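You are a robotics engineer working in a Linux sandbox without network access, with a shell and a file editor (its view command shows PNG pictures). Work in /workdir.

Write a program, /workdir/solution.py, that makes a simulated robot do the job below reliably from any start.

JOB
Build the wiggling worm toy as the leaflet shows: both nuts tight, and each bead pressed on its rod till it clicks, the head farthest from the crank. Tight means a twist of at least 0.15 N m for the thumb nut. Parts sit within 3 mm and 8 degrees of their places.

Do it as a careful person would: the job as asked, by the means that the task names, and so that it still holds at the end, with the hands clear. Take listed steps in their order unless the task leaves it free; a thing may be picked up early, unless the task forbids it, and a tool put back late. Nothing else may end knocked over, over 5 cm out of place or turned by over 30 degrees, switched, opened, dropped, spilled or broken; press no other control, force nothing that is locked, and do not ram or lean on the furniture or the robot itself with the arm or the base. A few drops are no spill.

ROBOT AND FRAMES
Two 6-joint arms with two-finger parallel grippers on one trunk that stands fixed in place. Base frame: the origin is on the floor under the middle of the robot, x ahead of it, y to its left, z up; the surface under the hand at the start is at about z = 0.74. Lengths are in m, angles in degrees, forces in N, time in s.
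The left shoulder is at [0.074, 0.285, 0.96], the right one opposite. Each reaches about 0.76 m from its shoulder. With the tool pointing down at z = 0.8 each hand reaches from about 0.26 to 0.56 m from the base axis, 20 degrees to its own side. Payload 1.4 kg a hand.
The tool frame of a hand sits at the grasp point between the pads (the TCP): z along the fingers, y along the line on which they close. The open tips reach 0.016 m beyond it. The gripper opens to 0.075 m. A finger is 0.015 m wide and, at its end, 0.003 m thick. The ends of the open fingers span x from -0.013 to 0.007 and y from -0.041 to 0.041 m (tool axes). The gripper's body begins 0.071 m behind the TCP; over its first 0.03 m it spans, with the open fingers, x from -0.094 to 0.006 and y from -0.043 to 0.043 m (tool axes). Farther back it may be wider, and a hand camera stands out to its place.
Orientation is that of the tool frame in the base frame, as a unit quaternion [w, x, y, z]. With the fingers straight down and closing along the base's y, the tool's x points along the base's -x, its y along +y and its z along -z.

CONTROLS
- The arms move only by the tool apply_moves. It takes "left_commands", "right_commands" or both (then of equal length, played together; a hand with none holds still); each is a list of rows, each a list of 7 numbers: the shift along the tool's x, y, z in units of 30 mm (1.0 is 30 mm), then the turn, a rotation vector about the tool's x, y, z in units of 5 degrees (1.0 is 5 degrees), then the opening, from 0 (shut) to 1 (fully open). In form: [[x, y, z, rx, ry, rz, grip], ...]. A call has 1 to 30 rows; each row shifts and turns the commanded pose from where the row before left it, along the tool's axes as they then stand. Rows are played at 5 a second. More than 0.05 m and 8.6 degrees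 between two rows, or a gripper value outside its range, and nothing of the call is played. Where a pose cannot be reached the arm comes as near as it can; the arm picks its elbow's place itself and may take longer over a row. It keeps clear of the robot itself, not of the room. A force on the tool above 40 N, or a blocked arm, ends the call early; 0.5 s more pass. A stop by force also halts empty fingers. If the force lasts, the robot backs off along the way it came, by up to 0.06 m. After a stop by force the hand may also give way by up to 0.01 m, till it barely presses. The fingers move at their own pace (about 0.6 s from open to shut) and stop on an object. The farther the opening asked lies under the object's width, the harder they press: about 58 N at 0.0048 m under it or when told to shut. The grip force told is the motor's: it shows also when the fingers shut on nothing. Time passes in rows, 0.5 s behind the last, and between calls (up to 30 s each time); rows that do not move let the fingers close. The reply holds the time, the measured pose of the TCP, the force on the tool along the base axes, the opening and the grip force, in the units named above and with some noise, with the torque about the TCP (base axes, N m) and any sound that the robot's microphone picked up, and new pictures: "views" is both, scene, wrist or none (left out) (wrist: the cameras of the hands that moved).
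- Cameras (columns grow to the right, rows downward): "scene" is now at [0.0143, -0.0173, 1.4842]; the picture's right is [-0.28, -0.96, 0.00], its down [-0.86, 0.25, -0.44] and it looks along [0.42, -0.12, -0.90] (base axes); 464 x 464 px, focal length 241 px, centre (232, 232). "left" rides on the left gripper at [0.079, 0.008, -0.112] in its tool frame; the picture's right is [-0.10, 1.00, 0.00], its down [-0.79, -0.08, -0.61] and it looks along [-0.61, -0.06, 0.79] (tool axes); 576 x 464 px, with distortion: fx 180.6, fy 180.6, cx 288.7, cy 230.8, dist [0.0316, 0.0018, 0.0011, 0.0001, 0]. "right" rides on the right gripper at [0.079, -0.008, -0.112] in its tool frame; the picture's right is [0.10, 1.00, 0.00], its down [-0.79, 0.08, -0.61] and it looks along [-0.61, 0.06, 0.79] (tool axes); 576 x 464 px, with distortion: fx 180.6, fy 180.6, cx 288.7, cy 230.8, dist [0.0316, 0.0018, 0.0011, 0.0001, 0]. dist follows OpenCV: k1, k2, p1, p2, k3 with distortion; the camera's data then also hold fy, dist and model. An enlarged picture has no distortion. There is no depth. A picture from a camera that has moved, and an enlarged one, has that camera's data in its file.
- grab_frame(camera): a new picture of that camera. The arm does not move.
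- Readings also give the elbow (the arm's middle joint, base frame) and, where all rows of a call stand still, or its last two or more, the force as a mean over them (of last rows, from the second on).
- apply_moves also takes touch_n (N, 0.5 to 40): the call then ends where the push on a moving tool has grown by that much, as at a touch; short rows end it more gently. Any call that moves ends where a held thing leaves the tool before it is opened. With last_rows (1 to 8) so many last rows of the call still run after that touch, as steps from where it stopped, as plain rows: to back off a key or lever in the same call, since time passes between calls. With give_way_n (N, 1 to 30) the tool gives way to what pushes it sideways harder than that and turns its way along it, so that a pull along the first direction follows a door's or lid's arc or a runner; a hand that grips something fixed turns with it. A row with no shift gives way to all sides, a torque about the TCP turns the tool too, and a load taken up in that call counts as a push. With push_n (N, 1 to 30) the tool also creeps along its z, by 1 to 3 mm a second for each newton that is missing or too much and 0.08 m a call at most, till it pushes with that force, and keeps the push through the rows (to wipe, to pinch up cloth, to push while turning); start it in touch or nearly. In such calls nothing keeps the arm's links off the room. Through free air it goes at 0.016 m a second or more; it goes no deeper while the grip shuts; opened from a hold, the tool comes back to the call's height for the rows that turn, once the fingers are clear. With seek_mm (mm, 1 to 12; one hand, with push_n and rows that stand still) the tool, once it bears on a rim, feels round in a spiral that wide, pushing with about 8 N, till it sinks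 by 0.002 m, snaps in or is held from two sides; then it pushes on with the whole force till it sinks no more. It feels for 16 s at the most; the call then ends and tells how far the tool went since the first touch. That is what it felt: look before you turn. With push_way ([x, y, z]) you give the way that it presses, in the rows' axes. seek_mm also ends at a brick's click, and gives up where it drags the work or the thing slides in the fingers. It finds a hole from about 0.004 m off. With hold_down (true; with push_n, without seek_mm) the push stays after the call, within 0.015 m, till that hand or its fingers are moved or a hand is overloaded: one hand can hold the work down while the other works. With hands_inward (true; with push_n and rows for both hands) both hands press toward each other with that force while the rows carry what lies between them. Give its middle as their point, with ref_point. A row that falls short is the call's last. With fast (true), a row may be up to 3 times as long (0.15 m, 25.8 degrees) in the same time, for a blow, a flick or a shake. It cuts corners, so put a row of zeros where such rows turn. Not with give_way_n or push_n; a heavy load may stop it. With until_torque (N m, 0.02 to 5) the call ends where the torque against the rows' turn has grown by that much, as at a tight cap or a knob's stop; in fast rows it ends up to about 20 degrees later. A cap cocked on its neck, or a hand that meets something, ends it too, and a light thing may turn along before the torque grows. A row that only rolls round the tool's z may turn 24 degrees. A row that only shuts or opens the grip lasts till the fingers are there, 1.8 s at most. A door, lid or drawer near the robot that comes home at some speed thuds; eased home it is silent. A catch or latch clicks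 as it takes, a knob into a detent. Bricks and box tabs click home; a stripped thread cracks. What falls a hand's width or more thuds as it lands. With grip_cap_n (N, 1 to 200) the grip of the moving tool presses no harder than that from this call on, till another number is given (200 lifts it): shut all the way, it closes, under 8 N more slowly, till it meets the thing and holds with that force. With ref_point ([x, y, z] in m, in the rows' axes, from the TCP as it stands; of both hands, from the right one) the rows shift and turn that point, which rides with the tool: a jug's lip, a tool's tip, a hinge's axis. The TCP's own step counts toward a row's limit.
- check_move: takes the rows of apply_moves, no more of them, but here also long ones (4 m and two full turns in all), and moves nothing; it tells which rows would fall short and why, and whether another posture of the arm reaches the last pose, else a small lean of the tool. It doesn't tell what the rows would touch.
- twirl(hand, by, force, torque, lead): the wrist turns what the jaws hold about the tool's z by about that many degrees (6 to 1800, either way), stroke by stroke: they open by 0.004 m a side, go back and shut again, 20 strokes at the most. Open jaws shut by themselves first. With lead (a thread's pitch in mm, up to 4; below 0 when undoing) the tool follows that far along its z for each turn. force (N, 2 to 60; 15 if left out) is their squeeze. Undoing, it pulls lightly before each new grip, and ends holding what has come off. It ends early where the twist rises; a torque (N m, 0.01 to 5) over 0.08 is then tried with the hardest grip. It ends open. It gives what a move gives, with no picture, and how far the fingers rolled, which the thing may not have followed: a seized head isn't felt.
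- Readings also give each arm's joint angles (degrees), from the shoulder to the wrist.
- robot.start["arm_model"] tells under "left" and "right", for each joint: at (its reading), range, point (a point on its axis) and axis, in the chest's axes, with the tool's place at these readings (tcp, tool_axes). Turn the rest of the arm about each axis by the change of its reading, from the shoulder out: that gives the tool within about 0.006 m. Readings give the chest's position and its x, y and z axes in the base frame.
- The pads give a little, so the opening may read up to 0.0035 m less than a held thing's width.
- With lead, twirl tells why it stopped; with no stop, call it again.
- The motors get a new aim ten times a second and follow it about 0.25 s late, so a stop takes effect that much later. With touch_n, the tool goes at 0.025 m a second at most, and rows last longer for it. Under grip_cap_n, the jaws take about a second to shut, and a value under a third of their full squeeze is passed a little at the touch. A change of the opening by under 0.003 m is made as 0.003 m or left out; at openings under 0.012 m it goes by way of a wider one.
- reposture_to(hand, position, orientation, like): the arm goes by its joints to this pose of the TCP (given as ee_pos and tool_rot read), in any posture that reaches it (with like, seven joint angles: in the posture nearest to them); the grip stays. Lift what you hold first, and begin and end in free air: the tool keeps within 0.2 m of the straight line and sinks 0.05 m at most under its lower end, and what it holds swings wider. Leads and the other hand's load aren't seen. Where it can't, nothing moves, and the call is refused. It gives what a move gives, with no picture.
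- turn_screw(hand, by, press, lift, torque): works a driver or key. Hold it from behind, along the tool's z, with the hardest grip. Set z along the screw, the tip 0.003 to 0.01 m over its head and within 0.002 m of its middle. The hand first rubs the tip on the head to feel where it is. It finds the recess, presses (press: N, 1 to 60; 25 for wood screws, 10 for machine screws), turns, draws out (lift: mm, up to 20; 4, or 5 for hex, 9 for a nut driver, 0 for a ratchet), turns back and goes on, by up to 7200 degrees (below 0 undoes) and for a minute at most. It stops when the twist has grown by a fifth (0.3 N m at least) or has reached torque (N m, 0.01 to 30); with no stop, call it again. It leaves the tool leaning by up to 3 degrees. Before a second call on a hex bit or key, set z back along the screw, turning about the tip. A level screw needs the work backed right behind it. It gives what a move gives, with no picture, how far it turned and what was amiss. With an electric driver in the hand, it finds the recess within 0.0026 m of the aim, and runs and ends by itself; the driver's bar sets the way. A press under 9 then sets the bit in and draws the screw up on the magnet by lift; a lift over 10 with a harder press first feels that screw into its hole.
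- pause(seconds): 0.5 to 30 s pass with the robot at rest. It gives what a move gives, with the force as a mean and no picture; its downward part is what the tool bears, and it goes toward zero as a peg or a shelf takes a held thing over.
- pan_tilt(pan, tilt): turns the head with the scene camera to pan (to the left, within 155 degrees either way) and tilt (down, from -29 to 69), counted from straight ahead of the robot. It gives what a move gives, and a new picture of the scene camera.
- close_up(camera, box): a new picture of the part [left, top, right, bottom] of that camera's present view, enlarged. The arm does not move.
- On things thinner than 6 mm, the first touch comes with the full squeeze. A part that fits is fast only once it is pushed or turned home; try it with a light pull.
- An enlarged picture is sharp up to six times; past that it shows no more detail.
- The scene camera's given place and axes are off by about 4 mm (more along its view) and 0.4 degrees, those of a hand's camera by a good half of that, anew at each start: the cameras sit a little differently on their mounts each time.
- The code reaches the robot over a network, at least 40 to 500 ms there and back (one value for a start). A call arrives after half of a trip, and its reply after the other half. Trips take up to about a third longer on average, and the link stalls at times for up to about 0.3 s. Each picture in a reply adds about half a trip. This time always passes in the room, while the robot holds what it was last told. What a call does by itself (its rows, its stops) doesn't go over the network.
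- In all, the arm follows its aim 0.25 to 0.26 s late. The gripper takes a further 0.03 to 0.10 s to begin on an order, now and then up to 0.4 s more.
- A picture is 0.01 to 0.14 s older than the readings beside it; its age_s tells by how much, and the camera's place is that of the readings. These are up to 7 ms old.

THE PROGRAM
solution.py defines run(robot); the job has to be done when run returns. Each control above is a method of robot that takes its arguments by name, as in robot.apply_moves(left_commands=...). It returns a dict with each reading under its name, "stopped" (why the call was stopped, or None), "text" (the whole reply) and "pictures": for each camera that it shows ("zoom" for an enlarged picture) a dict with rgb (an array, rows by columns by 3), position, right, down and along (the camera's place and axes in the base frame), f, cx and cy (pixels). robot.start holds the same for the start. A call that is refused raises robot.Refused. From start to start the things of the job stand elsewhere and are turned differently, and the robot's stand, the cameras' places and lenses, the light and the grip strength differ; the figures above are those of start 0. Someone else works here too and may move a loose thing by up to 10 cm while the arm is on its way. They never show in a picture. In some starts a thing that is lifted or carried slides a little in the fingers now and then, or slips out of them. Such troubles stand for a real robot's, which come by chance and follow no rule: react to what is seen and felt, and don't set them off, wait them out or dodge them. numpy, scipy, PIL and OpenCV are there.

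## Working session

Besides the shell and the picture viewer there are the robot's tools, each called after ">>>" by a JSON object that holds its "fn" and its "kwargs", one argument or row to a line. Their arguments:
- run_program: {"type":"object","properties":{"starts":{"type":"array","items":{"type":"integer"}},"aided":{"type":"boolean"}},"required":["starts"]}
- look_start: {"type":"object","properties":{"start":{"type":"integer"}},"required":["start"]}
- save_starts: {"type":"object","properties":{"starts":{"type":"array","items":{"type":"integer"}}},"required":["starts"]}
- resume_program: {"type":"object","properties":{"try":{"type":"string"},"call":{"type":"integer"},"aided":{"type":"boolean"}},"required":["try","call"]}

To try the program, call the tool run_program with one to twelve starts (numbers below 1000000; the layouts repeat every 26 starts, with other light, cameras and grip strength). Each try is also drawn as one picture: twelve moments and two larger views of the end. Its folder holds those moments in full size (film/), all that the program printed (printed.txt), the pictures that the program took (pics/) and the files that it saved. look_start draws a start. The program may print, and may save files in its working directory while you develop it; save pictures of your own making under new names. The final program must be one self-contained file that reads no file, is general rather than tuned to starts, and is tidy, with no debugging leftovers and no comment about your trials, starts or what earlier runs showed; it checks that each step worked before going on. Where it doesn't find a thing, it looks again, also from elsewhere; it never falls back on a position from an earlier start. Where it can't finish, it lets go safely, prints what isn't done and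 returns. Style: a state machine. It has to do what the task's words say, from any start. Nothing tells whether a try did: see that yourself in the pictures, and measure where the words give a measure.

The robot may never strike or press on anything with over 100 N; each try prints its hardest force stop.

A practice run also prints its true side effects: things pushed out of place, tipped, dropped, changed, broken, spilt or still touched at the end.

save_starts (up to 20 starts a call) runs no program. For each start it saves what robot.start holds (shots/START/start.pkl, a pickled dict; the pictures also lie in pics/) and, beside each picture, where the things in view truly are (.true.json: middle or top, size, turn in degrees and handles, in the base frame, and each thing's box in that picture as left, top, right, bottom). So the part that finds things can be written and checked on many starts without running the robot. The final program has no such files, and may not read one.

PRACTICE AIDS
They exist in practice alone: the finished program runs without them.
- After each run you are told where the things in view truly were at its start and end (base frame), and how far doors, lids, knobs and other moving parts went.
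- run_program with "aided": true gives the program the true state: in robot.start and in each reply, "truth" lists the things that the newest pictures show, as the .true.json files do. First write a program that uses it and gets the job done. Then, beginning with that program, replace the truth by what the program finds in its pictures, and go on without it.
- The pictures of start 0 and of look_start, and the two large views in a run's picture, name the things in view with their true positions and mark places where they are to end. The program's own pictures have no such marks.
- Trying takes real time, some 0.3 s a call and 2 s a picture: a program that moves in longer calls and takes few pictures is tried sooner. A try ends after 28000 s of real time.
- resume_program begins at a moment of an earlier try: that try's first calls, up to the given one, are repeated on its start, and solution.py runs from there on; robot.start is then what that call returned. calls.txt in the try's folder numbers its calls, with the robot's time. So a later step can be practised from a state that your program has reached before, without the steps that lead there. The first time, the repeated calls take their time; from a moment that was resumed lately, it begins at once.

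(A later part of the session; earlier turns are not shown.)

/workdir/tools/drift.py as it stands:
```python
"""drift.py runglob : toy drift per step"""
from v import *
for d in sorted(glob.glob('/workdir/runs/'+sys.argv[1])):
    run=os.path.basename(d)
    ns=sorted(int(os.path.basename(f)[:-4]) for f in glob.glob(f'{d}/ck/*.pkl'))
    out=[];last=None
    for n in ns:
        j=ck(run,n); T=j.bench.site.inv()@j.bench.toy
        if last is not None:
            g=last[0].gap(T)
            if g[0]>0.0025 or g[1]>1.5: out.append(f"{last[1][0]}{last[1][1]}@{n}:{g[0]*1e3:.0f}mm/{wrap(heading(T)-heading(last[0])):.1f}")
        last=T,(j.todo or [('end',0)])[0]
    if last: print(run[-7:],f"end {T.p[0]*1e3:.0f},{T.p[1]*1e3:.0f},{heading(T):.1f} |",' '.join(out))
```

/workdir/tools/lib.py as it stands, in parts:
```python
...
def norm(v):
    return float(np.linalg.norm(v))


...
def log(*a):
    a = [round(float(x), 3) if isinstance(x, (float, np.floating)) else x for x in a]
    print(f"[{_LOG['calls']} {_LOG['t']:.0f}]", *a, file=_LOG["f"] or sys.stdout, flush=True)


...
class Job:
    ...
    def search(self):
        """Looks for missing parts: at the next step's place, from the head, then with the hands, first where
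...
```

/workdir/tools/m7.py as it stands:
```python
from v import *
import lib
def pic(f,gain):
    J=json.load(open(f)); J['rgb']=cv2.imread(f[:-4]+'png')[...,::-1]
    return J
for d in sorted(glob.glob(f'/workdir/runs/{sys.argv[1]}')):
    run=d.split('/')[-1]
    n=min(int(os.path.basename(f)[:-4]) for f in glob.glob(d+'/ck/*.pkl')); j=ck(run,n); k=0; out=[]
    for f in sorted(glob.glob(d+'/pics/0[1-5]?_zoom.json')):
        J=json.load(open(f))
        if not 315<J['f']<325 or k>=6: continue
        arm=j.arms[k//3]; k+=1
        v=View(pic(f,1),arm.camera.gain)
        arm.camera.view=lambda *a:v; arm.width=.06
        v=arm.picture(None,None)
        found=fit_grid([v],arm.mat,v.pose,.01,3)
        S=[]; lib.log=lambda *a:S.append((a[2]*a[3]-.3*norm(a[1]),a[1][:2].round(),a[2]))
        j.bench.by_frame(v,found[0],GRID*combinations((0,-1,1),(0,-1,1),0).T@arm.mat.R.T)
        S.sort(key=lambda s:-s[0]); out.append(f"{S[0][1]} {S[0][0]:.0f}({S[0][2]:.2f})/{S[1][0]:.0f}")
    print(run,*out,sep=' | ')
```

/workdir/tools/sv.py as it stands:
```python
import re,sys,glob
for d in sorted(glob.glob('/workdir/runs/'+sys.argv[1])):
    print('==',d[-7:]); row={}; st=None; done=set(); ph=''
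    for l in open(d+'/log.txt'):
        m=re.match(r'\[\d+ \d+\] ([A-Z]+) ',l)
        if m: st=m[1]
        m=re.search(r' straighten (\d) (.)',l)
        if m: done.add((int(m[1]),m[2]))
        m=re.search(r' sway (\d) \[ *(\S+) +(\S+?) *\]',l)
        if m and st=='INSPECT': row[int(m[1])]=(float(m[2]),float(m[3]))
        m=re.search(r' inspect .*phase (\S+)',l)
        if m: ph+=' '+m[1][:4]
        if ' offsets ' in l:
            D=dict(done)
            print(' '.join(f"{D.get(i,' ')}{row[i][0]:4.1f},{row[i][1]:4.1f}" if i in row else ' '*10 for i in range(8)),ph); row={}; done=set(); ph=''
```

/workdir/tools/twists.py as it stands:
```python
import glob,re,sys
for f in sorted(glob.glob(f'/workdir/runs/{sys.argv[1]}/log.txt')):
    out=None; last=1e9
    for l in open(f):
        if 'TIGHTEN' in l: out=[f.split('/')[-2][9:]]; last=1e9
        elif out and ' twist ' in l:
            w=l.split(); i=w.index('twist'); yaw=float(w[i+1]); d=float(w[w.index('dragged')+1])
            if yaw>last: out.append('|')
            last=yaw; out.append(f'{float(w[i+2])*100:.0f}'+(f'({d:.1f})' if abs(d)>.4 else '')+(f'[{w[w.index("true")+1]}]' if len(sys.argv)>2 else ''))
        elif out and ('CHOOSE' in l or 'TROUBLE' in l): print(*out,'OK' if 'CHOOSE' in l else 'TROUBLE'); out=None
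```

```bash
cd /workdir/tools && sed -i 's/315<J\[.f.\]<325/300<J["f"]<345/' m7.py && time python3 m7.py '043*' | sed 's/  */ /g; s/\[ /[/g; s/-0\./0/g; s/0\. /0 /g; s/0\.\]/0]/g'
```

```text
043_start130 | [0 0] 168(0.83)/33 | [0 0] 185(0.70)/30 | [0 0] 168(0.81)/60 | [0 0] 178(0.87)/44 | [0 0] 219(0.76)/43 | [0 0] 184(0.84)/69
043_start131 | [0 0] 155(0.81)/33 | [0 0] 192(0.71)/21 | [0 0] 222(0.77)/68 | [0 0] 151(0.81)/37 | [0 0] 187(0.70)/30 | [0 0] 151(0.83)/37
043_start157 | [0 0] 126(0.74)/19 | [0 0] 204(0.73)/14 | [0 0] 214(0.79)/68 | [0 0] 141(0.79)/60 | [0 0] 200(0.73)/18 | [0 0] 141(0.83)/35
043_start208 | [0 0] 167(0.84)/37 | [0 0] 211(0.74)/37 | [0 0] 176(0.82)/59 | [0 0] 155(0.81)/54 | [0 0] 216(0.76)/25 | [0 0] 173(0.83)/78
043_start209 | [0 50] 128(0.79)/40 | [0 50] 228(0.79)/29 | [0 50] 293(0.83)/103 | [0 0] 142(0.78)/16 | [0 0] 148(0.62)/11 | [0 0] 126(0.76)/33
043_start216 | [0 0] 159(0.80)/46 | [0 0] 174(0.68)/20 | [0 0] 162(0.80)/64 | [0 0] 127(0.76)/5 | [0 0] 157(0.64)/11 | [0 0] 159(0.81)/58
043_start234 | [0 0] 133(0.76)/30 | [0 0] 179(0.69)/24 | [0 0] 168(0.81)/60 | [0 0] 132(0.75)/22 | [0 0] 153(0.64)/24 | [0 0] 152(0.77)/65
043_start236 | [0 0] 169(0.82)/44 | [0 0] 188(0.70)/37 | [0 0] 138(0.80)/40 | [0 0] 128(0.74)/9 | [0 0] 157(0.64)/21 | [0 0] 174(0.83)/61
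043_start243 | [0 0] 146(0.77)/36 | [0 0] 176(0.68)/29 | [0 0] 196(0.71)/33 | [0 0] 153(0.82)/15 | [0 0] 157(0.64)/17 | [0 0] 165(0.74)/45
043_start247 | [0 0] 167(0.82)/39 | [0 0] 205(0.74)/24 | [0 0] 134(0.80)/40 | [0 0] 132(0.76)/16 | [0 0] 155(0.64)/17 | [0 0] 197(0.78)/40
043_start252 | [0 0] 157(0.80)/46 | [0 0] 227(0.77)/21 | [0 0] 213(0.74)/50 | [0 0] 152(0.81)/27 | [0 0] 164(0.66)/17 | [0 0] 172(0.72)/36
043_start259 | [0 0] 171(0.83)/46 | [0 0] 173(0.68)/30 | [0 0] 164(0.81)/62 | [0 0] 162(0.83)/42 | [0 0] 186(0.70)/34 | [0 0] 189(0.86)/58
real	0m36.919s
user	0m33.281s
sys	0m0.312s
```

```bash
cd /workdir && cat > tools/s8.py <<'EOF'
"""larger ordinary in-hand corrections"""
import glob,re,sys,numpy as np
for f in sorted(glob.glob(f'/workdir/runs/{sys.argv[1]}/log.txt')):
    kind=None;st=None
    for l in open(f):
        m=re.search(r"CHOOSE \[\('(\w+)', (\d)",l)
        if m: kind=m.group(1)+m.group(2)
        m=re.match(r"\[\d+ \d+\] ([A-Z_]+) ",l)
        if m: st=m.group(1)
        if 'in hand' in l:
            x=np.array(re.search(r'in hand \[(.*?)\]',l).group(1).split(),float); a=l.split(']')[-1].split()
            if np.linalg.norm(x)>2.6 or (kind[:3] in('car','bar') and float(a[2])>max(float(a[0])+.08,.5)): print(f.split('/')[-2],kind,st,re.sub(r' +',' ',l.strip()).replace('in hand','')[:150])
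        if 'slipped' in l: print(f,l)
EOF
python3 tools/s8.py '04[013]*'; grep -l "slipped" runs/0[23]*/log.txt; grep -h TEXT runs/04[013]*/log.txt | sed 's/^.*TEXT//; s/[0-9.-]\+/N/g' | sort | uniq -c | sort -rn | head
```

```text
040_start194 rod7 INSERT [467 788]  [ 2.11 0.01 -1.67] [ 0.02 -0.45 -6.21] [-1.62 -1.58 2.39] 0.714 105 0.752
040_start201 rod5 INSERT [537 800]  [-2.03 0.18 1.7 ] [ 0.05 -0.09 7.69] [ 1.05 2.18 -5.25] 0.904 122 0.84
040_start201 rod5 INSERT [563 828]  [ 2.82 -0.18 -1.25] [ 0.37 1.29 -22.17] [-1.23 -2.48 1.37] 0.953 123 0.938
041_start208 card0 INSERT [97 139]  [ 0.1 -0.09 2.65] [-0.08 -0.08 0.04] [-0.03 0.07 -2.72] 0.822 213 0.835
041_start209 rod6 INSERT [571 882]  [ 1.79 -0.01 -1.95] [ -0.02 0.98 -48.26] [-1.42 -1.44 2.12] 0.801 109 0.846
041_start214 head0 TAKE [1204 1709]  [-0.73 0.09 -2.74] [-2.56 0.81 -2.08] 0.967 87 0.967
041_start217 card0 TAKE [64 98]  [-1.25 0.14 -2.18] [-0.14 -4.56 -0.3 ] [-0.21 4.72 9.93] 0.475 112 0.828
041_start217 grey7 TAKE [1023 1613]  [1.18 0.07 2.41] [-2.28 0.02 2.17] 0.859 79 0.837
041_start225 card0 INSERT [52 67]  [-0.2 0.03 0.63] [ 0.08 -0.21 -0.11] [-0.29 1.79 -0.64] 0.696 195 0.789
041_start226 card0 TAKE [46 62]  [-0.46 0.13 -0.39] [-0.13 -3.6 0.09] [-0.13 2.5 8.57] 0.404 95 0.744
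041_start226 rod0 INSERT [763 1088]  [ 1.92 0.04 -2.06] [ -0.36 0.54 -17.27] [-2.09 0.04 2.58] 0.818 117 0.846
043_start157 card0 TAKE [46 73]  [-1.46 -0.32 1.72] [0.01 3.08 0.3 ] [ 0.53 -1.1 -10.98] 0.387 111 0.764
043_start209 card0 TAKE [45 61]  [ 1.88 0. -0.72] [-0.67 1.72 -0.01] [-0.18 -0.89 -4.38] 0.576 133 0.759
043_start243 card0 TAKE [78 152]  [-1.19 -0.44 -2.68] [ 0.36 -2.76 0.21] [ 1.07 5.21 11.89] 0.277 70 0.804
043_start252 card0 TAKE [53 80]  [-0.58 0.17 -0.91] [-0.22 -4.68 -0.13] [-0.16 3.34 9.37] 0.435 100 0.843
043_start252 rod1 INSERT [777 1224]  [ 2.39 0.02 -2.22] [ -0.2 0.53 -33.33] [-2.71 0.02 2.39] 0.846 121 0.846
043_start252 rod0 INSERT [814 1271]  [ 2.05 0.09 -2.07] [ -0.12 0.05 -14.43] [-2.51 0.11 2.27] 0.85 119 0.858
runs/031_start18/log.txt
runs/031_start35/log.txt
runs/031_start87/log.txt
runs/031_start9/log.txt
runs/031_start96/log.txt
runs/037_start151/log.txt
    258  heard: snap
    148  stopped in row N (right hand): the held thing left the tool; the commanded pose is now the measured one
     41  stopped in row N (left hand): the held thing left the tool; the commanded pose is now the measured one
     17  right hand out of reach, approached as far as the arm can: row N (row N: joint N at its end (N is at the shoulder); short by N m and N degrees)
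      5  heard: snap | stopped in row N (right hand): the held thing left the tool; the commanded pose is now the measured one
      1  stopped in row N (right hand): the force on the tool passed its limit at N N (the readings are from after the stop); the commanded pose is now the measured one
      1  heard: snap | stopped in row N (left hand): the held thing left the tool; the commanded pose is now the measured one
```

```bash
cd /workdir && cat > tools/s9.py <<'EOF'
import glob,re,sys,collections
C=collections.Counter()
for f in sorted(glob.glob(f'/workdir/runs/{sys.argv[1]}/log.txt')):
    kind=None;st=None
    for l in open(f):
        m=re.search(r"CHOOSE \[\('(\w+)', (\d)",l)
        if m: kind=m.group(1)
        m=re.match(r"\[\d+ \d+\] ([A-Z_]+) ",l)
        if m: st=m.group(1)
        if 'left the tool' in l: C[st,kind]+=1
        if 'out of reach' in l or 'passed its limit' in l: print(f.split('/')[-2],kind,st,re.sub(r'.*\(row|the readings.*','',l.strip())[:110],l[:12])
print(C)
EOF
python3 tools/s9.py '04[013]*'
```

```text
041_start216 blue INSERT  4: joint 4 at its end (1 is at the shoulder); short by 0.007 m and 0.0 degrees) [982 1432]  
041_start216 blue INSERT  2: joint 4 at its end (1 is at the shoulder); short by 0.006 m and 0.0 degrees) [994 1444]  
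041_start216 blue INSERT  3: joint 4 at its end (1 is at the shoulder); short by 0.007 m and 0.0 degrees) [1007 1455] 
041_start216 blue INSERT  3: joint 4 at its end (1 is at the shoulder); short by 0.008 m and 0.0 degrees) [1022 1469] 
041_start216 blue INSERT  3: joint 4 at its end (1 is at the shoulder); short by 0.008 m and 0.0 degrees) [1034 1482] 
041_start216 blue INSERT  1: joint 4 at its end (1 is at the shoulder); short by 0.005 m and 1.0 degrees) [1046 1495] 
041_start216 blue INSERT  2: joint 4 at its end (1 is at the shoulder); short by 0.004 m and 0.0 degrees) [1060 1508] 
041_start216 blue INSERT  5: joint 4 at its end (1 is at the shoulder); short by 0.007 m and 0.0 degrees) [1065 1513] 
041_start216 blue INSERT  2: joint 4 at its end (1 is at the shoulder); short by 0.004 m and 0.0 degrees) [1077 1526] 
041_start216 blue INSERT  3: joint 4 at its end (1 is at the shoulder); short by 0.007 m and 0.0 degrees) [1090 1536] 
041_start216 blue INSERT  4: joint 4 at its end (1 is at the shoulder); short by 0.007 m and 0.0 degrees) [1106 1551] 
041_start216 blue INSERT  3: joint 4 at its end (1 is at the shoulder); short by 0.006 m and 0.0 degrees) [1114 1557] 
041_start216 blue INSERT  2: joint 4 at its end (1 is at the shoulder); short by 0.013 m and 0.0 degrees) [1119 1561] 
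041_start216 blue INSERT  1: joint 4 at its end (1 is at the shoulder); short by 0.01 m and 1.0 degrees) [1131 1573] 
041_start216 blue INSERT  1: joint 4 at its end (1 is at the shoulder); short by 0.009 m and 0.0 degrees) [1138 1579] 
041_start216 blue INSERT  2: joint 4 at its end (1 is at the shoulder); short by 0.004 m and 0.0 degrees) [1139 1580] 
041_start216 blue INSERT  3: joint 4 at its end (1 is at the shoulder); short by 0.007 m and 0.0 degrees) [1144 1585] 
043_start131 nut TAKE [288 465]    TEXT stopped in row 2 (right hand): the force on the tool passed its limit at 40 N ( [288 465]   
Counter({('PRESS', 'grey'): 95, ('PRESS', 'blue'): 71, ('PRESS', 'head'): 29})
```

```bash
cd /workdir && for r in 131 216 243; do echo == $r; tools/lg 043_start$r XXX 200 | grep -B9 -A12 "fingers' way" | cut -c1-200; done | head -100
```

```text
== 131
[599 882] placed rod 5 [0.15 -0.12 -0.02] 0.257
[599 882] CHOOSE [('rod', 5)]
[599 882] CHOOSE [('rod', 4)]
[599 882] APPROACH 
[599 882] plan right 0.678 at [-41.05 259.93 42.5] [48. 59. 58. 24. 91. -1.] pitch [40. -0.13] 
[602 889] look right [1.04 -1.21 0.25] [-0.01 -0.07 -0.14] [823. 1. 0.05 342. 481.]
[603 889] seen rod [0.24 0.24 0.03] [-0.07 -0.06 0.] 0.926 100 sw -0.784
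[603 889] TAKE 
[606 893] look right [-0.06 0.22 0.25] [-0. -0.01 -0.] [991. 1. 0.06 359. 632.]
[609 897] TROUBLE Hindered("something is in the fingers' way")
[609 897] RECOVER 
[612 904] toy bar [-0.11 -0.01] -0.03 0.75 228
[612 904] CHOOSE [('rod', 4)]
[612 904] APPROACH 
[612 904] plan right 0.821 at [9.84 213.06 42.5] [43. 61. 55. 26. 97. 7.] pitch [40. 0.09] 
[616 914] look right [-0.22 0.48 0.31] [0.03 0. -0.1] [517. 1. 0.05 206. 311.]
[617 914] seen rod [0.56 0.31 0.09] [0.05 0.08 0.] 0.917 99 sw -1.008
[617 914] TAKE 
[620 917] look right [0.16 -0.28 0.16] [-0.02 -0.02 -0.07] [466. 1. 0.04 143. 323.]
[622 920] gripped 7.2 [0.17 -0.67 -0.6] 55.9
[624 922] look right [-0.43 0.14 -0.44] [-0.04 0.05 -0.03] [439. 1. 0.06 125. 314.]
[625 922] in hand [-0.24 -0.03 0.28] [0.08 -0.08 -72.08] [3.24 2.05 -0.05] 0.93 93 0.903
== 216
[117 159] placed bar 0 [0.32 0.53 0.06] 0.235
[117 159] CHOOSE [('bar', 0)]
[117 159] CHOOSE [('nut', 0)]
[117 159] APPROACH 
[118 166] plan left 1.475 at [-133.75 -174.4 7.1] [63. 46. 90. 20. 85. -6.] pitch [23.99 -1.49] 
[122 175] look left [1.21 0.96 -0.96] [0.22 -0.01 0.04] [1774. 1. 0.04 938. 836.]
[123 175] seen nut [-0.12 0.78 0.11] [0.22 1.49 -0.81] 0.9 135 sw -0.307
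[123 175] TAKE 
[126 178] look left [-1.61 -1.14 0.1] [0.06 -0.07 -0.19] [1668. 1. 0.05 901. 767.]
[129 182] TROUBLE Hindered("something is in the fingers' way")
[129 182] RECOVER 
[132 190] toy bar [0.32 0.49] 0.077 0.941 286
[132 190] CHOOSE [('nut', 0)]
[132 190] APPROACH 
[132 190] plan left 1.97 at [-134.43 -173.93 7.21] [60. 48. 85. 28. 72. -37.] pitch [24. -0.36] 
[136 200] look left [1.59 1.34 -0.28] [0.02 -0.09 0.18] [2187. 1. 0.06 1032. 1155.]
[137 200] seen nut [0.43 0.16 0.13] [0.11 0.38 0.14] 0.9 135 sw -0.432
[137 200] TAKE 
[140 203] look left [-0.67 -0.46 0.08] [-0. -0.02 -0.14] [2108. 1. 0.07 1016. 1092.]
[142 206] gripped 24.3 [0.48 -0.18 -1.17] 54.0
[144 208] look left [-0.95 -0.39 -0.51] [0.05 -0.05 -0.11] [2126. 1. 0.05 1001. 1125.]
[145 208] in hand [0.53 -0.02 0.89] [-0.04 0.21 -0.3] [0.09 0.45 -0.94] 0.981 102 0.971
== 243
[1321 2236] tilt 0.0 unseen 51 height 12.076 None
[1321 2236] CHOOSE [('blue', 4)]
[1321 2236] APPROACH 
[1321 2236] plan left 1.773 at [-145.21 -37.5 12.08] [50. 44. 106. -18. 92. 3.] pitch [46. -0.] 
[1324 2244] look left [0.21 1.85 0.31] [-0.03 0.08 0.05] [793. 1. 0.08 439. 354.]
[1325 2244] seen blue [0.44 -0.63 0.] [0. 0. 0.] 0.743 101 sw 1.352
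[1325 2244] hole 0.054
[1325 2244] TAKE 
[1328 2249] look left no grid None [793. 1. 0.08 439. 354.]
[1331 2254] TROUBLE Hindered("something is in the fingers' way")
[1331 2254] RECOVER 
[1334 2262] toy bar [-0.19 0.22] -0.071 0.63 191
[1334 2262] CHOOSE [('blue', 4)]
[1334 2262] APPROACH 
[1334 2262] plan left 2.1 at [-144.56 -38.54 12.08] [43. 50. 88. 11. 60. -40.] pitch [40. -0.] 
[1337 2272] look left [1.01 0.73 0.48] [0. -0.04 0.15] [1604. 1. 0.06 746. 858.]
[1338 2272] seen blue [-0.54 -0.38 0.] [0. 0. 0.] 0.743 107 sw 0.96
[1338 2272] hole 0.029
[1338 2272] TAKE 
[1342 2278] look left [-0.07 -0.13 0.2] [-0.03 -0.06 -0.01] [1345. 1. 0.07 571. 774.]
[1345 2283] gripped 26.5 [-0.4 -0.14 0.2] 50.3
[1347 2285] look left [-0.26 -0.38 -0.2] [0.03 0. -0.02] [1571. 1. 0.06 670. 901.]
--
[1474 2482] tilt 79.264 unseen 40 height 13.054 None
[1474 2482] CHOOSE [('head', 0)]
[1474 2482] APPROACH 
[1474 2482] plan right 3.774 at [-2.79 -409.18 4.05] [-8. 63. 65. 42. 136. 77.] pitch [46. 0.] (array([-155. , -90. , 12.5]), 2)
[1478 2501] look right [-0.41 -1.32 0.63] [-0.03 -0.01 -0.05] [674. 1. 0.04 68. 606.]
[1479 2501] seen head [0.27 -0.1 0.] [0. 0. 0.] 0.757 109 sw 0.093
[1479 2501] hole 0.068
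[1479 2501] TAKE 
[1482 2506] look right [-0.16 0.06 0.49] [-0.21 0.1 -0.07] [1131. 1. 0.04 485. 646.]
[1485 2511] TROUBLE Hindered("something is in the fingers' way")
[1485 2511] RECOVER 
[1487 2516] toy bar [-0.01 -0.17] -0.019 0.619 187
[1487 2516] CHOOSE [('head', 0)]
[1487 2516] APPROACH 
[1487 2516] plan right 5.356 at [-2.37 -409.12 4.05] [-6. 65. 63. 47. 116. -98.] pitch [-26. -0.] (array([-155. , 110. , 13.5]), 5)
[1490 2531] look right no grid None [1915. 1. 0.16 844. 1071.]
[1491 2531] seen head [1.1 1.3 0.] [0. 0. 0.] 0.743 107 sw 1.215
[1491 2531] hole 0.048
[1491 2531] TAKE 
[1494 2536] look right no grid None [1915. 1. 0.16 844. 1071.]
[1496 2540] gripped 26.9 [-0.08 0.77 -0.49] 50.4
[1498 2542] look right no grid None [1915. 1. 0.16 844. 1071.]
```

```bash
cd /workdir && tools/lg 043_start131 XXX 200 | grep -B9 -A8 "passed its limit" | cut -c1-200; python3 tools/sv.py '043*'; cd tools; python3 drift.py '043*'; cd ..; python3 tools/twists.py '043*' | cut -c1-220
```

```text
[279 447] seen nut [-0.67 0.4 0.21] [0. 0. -3.7] 0.848 189 sw -0.542
[279 447] placed nut 0 [-0.12 0.59 0.38] 0.0
[279 447] CHOOSE [('nut', 1)]
[279 447] APPROACH 
[280 454] plan right 2.32 at [-203.3 -118.56 4.41] [28. 12. 164. -27. 96. -50.] pitch [17.66 27.51] 
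[283 460] look right [0.19 -0.87 0.43] [-0.06 -0.19 -0.12] [1189. 1. 0.07 675. 512.]
[284 460] seen nut [-0.1 -1.18 -0.5] [1.76 0.22 -1.67] 0.907 136 sw -0.312
[284 460] TAKE 
[287 464] look right [-0.08 0.57 0.74] [-0.08 -0.09 0.2] [801. 1. 0.06 426. 371.]
[288 465] TEXT stopped in row 2 (right hand): the force on the tool passed its limit at 40 N (the readings are from after the stop); the commanded pose is now the measured one
[291 469] gripped 24.0 [-1.48 0.23 0.19] 55.9
[293 470] look right [0.26 -0.59 -0.02] [-0.04 -0.05 -0.12] [1075. 1. 0.07 583. 488.]
[294 470] in hand [-0.07 -0.06 0.68] [-1.05 0.71 -0.5] [0.11 0.26 -1.08] 0.99 104 0.99
[294 470] INSERT 
[297 476] look right [-0.49 1.39 0.27] [-0.07 0.13 0.18] [1396. 1. 0.07 617. 779.]
[297 476] toy bar [-0.01 -0.02] 0.09 0.898 416
[298 476] in hand [-0.19 0.01 0.31] [-0.11 0.38 0.42] [0.07 0.27 -0.41] 0.932 138 0.919
[300 478] look right [0.11 0.24 -0.31] [0.04 0.1 0.] [1427. 1. 0.07 633. 794.]
== tart130
  2.0, 0.9  -3.5, 1.0  -2.2, 0.0   2.3, 0.8  -1.7,-2.1  -3.0, 1.1   3.6, 0.3  -3.7,-0.1  2.01 1.96
  2.1, 0.8 r-0.3,-0.3  -2.3,-0.1 r 2.1, 0.5 r 1.3,-0.1 r 0.7, 1.4 r 2.5, 0.5 r-1.4, 0.6  2.49
== tart131
  3.6,-0.8   3.7,-4.1  -2.9,-0.9  -0.9,-0.6   3.5,-3.0   3.9,-0.8  -0.4,-0.6   3.5, 2.2  0.0 0.0
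r-2.5,-0.1 r-1.5, 0.1 r-1.1, 0.5  -1.0,-0.5 r 3.6,-2.7 r 3.2, 0.9  -0.5,-0.5 r 0.1,-0.7  0.0
r-2.1,-0.4  -1.9, 0.1  -0.9, 0.4  -1.0,-0.5 r 1.6, 0.6 r 0.7,-0.1  -0.8,-0.5   0.0,-0.8  0.0
== tart157
== tart208
  0.6,-0.6  -3.5,-0.0  -2.2,-0.6   1.5,-0.1  -3.0, 3.1   1.2, 3.3   3.4, 0.3  -2.0,-0.2  3.29 2.23
  1.1,-0.5 r-1.3,-1.0  -2.3,-0.6   1.6, 0.0 r 2.0,-0.8 r 0.9,-1.1 r 0.3,-0.2  -1.6, 0.3  13.9 2.26
== tart209
== tart216
  1.4, 0.3  -2.4, 0.3  -2.1, 0.3   2.8, 0.4  -3.1, 3.5  -2.8,-1.1  -3.1,-3.5  -3.4,-3.6  3.83 4.24
  1.4, 0.5 l-0.4, 2.9  -2.1, 0.4 l 1.0, 0.1 l-1.1,-1.3 l 0.7,-1.9 l 1.6, 0.7 l-3.5,-0.1  4.31
  1.4, 0.6 l-0.7, 0.3  -2.1, 0.4   1.1, 0.2  -3.1,-1.4   0.7,-1.9   1.7, 0.7 l-1.9,-0.9  4.34
  1.5, 0.6  -0.6, 0.4  -2.1, 0.4   1.1, 0.3 l 0.5,-0.4   0.8,-1.9   1.8, 0.6  -2.0,-1.0  4.11
== tart234
  3.8,-0.2   4.1,-2.1   3.7, 1.1   3.3, 0.5   3.8, 0.1   3.9, 1.5   3.4,-0.1   3.2,-1.1  -3.8 -7.2
l-0.9, 0.1 l-1.9, 0.8 l-0.6, 1.3 l-0.6, 0.6 l 1.9, 0.5 l-3.2, 0.1 l-1.8, 0.1 l-0.9,-0.4  -7.2
 -0.9, 0.1  -2.0, 0.9  -0.4, 1.4  -0.6, 0.7   1.8, 0.6 r 0.2,-0.9  -1.9, 0.2  -0.5,-0.4  -6.7
== tart236
 -1.9, 0.6  -2.7,-0.2  -2.0, 2.1   1.9, 0.2   0.6, 1.6   0.8, 3.7   2.6, 0.4  -3.2, 0.0  -0.3 -0.3
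 -2.1, 0.4 l-2.6, 0.1 l-1.4,-0.3   1.9,-0.1   0.5, 1.6 l-0.5,-0.7 l-1.2,-0.0 l 1.6,-1.5  -0.5
== tart243
 -0.7, 0.3   3.8, 0.4   3.6, 3.5  -1.2, 0.2  -2.7,-3.1   3.9, 0.4  -0.8, 0.0   2.9, 3.2  2.38 2.15
 -1.3, 0.5 l 3.7, 1.7 l 1.0, 0.7  -1.5, 0.3 l 0.5, 0.5 l 3.9,-0.2  -2.5, 1.7 r 0.1, 0.0  2.59
 -1.3, 0.3 l-3.1,-0.3   3.5, 2.5  -1.5, 0.3  -0.0, 0.6 l 3.9,-0.2 r-1.6,-0.2   0.3, 1.6  2.49
 -1.7, 0.4 l 0.9,-0.3 l-2.9, 0.1  -1.5, 0.2  -2.5, 1.0 l-0.3, 0.7  -1.9,-0.2   0.9, 1.9  2.56
 -2.0, 0.2   3.7,-1.2 r-1.9, 0.1  -1.5, 0.1 r 1.8, 0.5  -3.2,-2.5  -2.1,-0.4   2.3, 2.1  2.1
 -2.0, 0.3 l 0.0,-1.4  -2.2, 0.1  -1.4, 0.3   1.6, 0.9 l 0.6, 1.6  -2.2, 0.0 r-0.6,-1.0  2.77
== tart247
  2.4, 1.2   4.1, 0.7   3.4,-3.1   2.6,-0.2   3.7, 1.0   3.2, 3.4   3.3, 0.5   3.6,-2.8  -7.3 -7.3
l 3.3, 0.7 l-0.9, 0.1 l-2.3, 0.5 l-1.6, 0.2 l 3.8, 0.8 l-2.8,-1.6 l-1.0, 0.1 l 0.7,-0.6  -7.1
l-0.8, 0.6  -1.3, 0.0 l-2.2, 0.6  -1.6, 0.2 l-2.5,-1.6 l-2.0,-1.2  -1.2, 0.1   0.8,-3.0  -7.2
 -1.1, 0.5  -1.8,-0.2 l 1.0, 1.9  -1.7, 0.1 l-1.6, 0.9 l 0.9, 0.3  -1.2,-0.0 l-3.4, 0.7  -7.1
 -1.1, 0.5  -2.1,-0.2   1.6, 1.9  -1.6, 0.1  -2.6, 1.2   1.0,-0.0  -1.2,-0.0 r-2.1,-0.5  -8.0
 -1.1, 0.5  -2.3,-0.2 l-2.2, 0.1  -1.6, 0.1 l 0.5, 0.9   1.0,-0.5  -1.2,-0.0  -2.5, 0.1  -8.0
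== tart252
 -1.9, 0.6  -2.6,-0.1  -1.6, 2.4  -1.5, 0.3   1.3, 3.0   2.8, 3.2  -1.8, 0.7   4.5, 2.8  6.98 7.02
 -2.5, 1.0 l 4.4, 2.4 l-1.6, 1.5  -1.9, 0.1 l-0.6, 2.1 l 2.3,-1.6  -2.0, 0.7 l-1.0, 1.1  7.02
l-1.5, 0.9 l-2.4, 1.7  -1.8, 1.4  -1.8,-0.1  -0.6, 2.0 l 1.3,-1.5  -2.1, 0.5  -1.9, 1.2  7.02
 -1.8, 0.9 l-1.8, 1.8 l-1.3, 0.9  -1.9,-0.1  -0.7, 2.1   1.5,-1.7  -2.0, 0.5  -2.1, 1.0  7.02
== tart259
 -1.6, 0.1  -3.2,-0.1  -1.4, 0.5   2.1,-0.2  -3.2,-1.0   3.9,-3.7  -3.5,-0.1  -2.5,-0.5  2.14 0.91
 -1.9,-0.0 l-2.0,-0.0  -1.6, 0.0   2.0,-0.3 l-3.1, 0.8 l-1.9, 2.4 l-0.3, 0.2 l-2.6,-0.2  2.17
 -2.3,-0.0  -2.6,-0.1  -1.8,-0.1   2.0,-0.3 r 0.5,-0.2 r 0.7, 0.3  -0.5,-0.1 r-1.1,-1.7  1.79
tart130 end -1,7,1.9 | nut0@317:11mm/1.2 nut1@584:4mm/0.5
tart131 end -6,6,-1.6 | nut0@279:7mm/0.7 nut1@500:5mm/-1.8
tart157 end -3,6,-0.5 | nut0@396:9mm/-1.1 nut1@628:3mm/0.7
tart208 end -3,6,-1.3 | nut0@355:11mm/-1.3 nut1@582:4mm/0.1
tart209 end 1,2,-0.1 | 
tart216 end -7,3,0.6 | nut0@335:9mm/0.7 nut0@359:4mm/-1.4 nut1@591:5mm/1.2
tart234 end -11,3,-1.0 | nut0@364:7mm/1.3 nut1@592:7mm/-2.4
tart236 end -1,6,1.0 | nut0@309:8mm/1.0
tart243 end -12,6,1.9 | nut0@347:13mm/2.8
tart247 end -4,0,0.1 | nut0@342:4mm/1.1 nut1@530:4mm/-0.7
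tart252 end -13,2,-1.2 | nut0@330:5mm/1.7 nut1@545:8mm/-2.8
tart259 end -5,1,0.4 | nut0@297:4mm/1.1 nut1@475:3mm/-0.8
130 4 6 4 4 6 8 4 8 17 26 30 37 OK
130 7 3 7 5 5 5 -1 5 -0 3 4 6 4 8 5 4 5 1 7 | 8 3 4 6 7 10 22 23 31 33 OK
131 6 6 -1 4 3 10 20 23 31 37 OK
131 1 8 6 7 6 7 11 7 19 32 36 OK
157 10 -1 -0 2 5 8 0 -0 3 3 4 4 1 4 3 2 7 1 6 | -1 5 8 2 10 10 9 1 6 3 -4 4 5 6 6 2 6 5 | -2 1 1 0 2 1 8 6 22 28 32 22(1.7) OK
157 4 6 2 -2 2 5 10 11 24 33 29 30 OK
208 5 6 4 5 4 6 8 12 16 21 25 29(1.9) OK
208 6 3 6 4 1 4 6 12 21 23 26 30 30 36 OK
216 2 7 4 6 7 7 14 18 20(0.5) 23(1.1) TROUBLE
216 29 25(1.4) OK
216 0 7 2 2 5 2 5 11 27 29 37 OK
234 2 5 4 3 6 2 8 10 23 27 28 36 OK
234 3 5 7 5 5 10 6 6 2 6 14 19 22 31 32 OK
236 5 7 11 6 7 6 11 14 17 25 25 40 OK
236 8 6 3 8 6 6 6 5 10 17 24 28 37 OK
243 4 0 2 6 8 9 16 16 21 19 24 32 21 33 OK
243 4 4 4 7 4 7 4 2 4 5 5 11 21 27 26 32 32 OK
247 6 10 1 2 6 8 2 8 8 6 9 8 7 3 9 8 10 5 3 | 8 6 7 5 4 7 5 4 10 8 11 10 10 18 28 28 38 OK
247 6 4 4 6 6 6 6 14 18 19 28 28 36 OK
252 8 6 5 6 10 9 9 31 35 OK
252 7 7 5 9 9 6 5 5 13 13 10 19 20 28 32 40 OK
259 9 3 5 6 3 2 8 7 9 20 24 30 32 OK
259 2 5 4 5 8 6 11 9 22 23 29 32 37 OK
```

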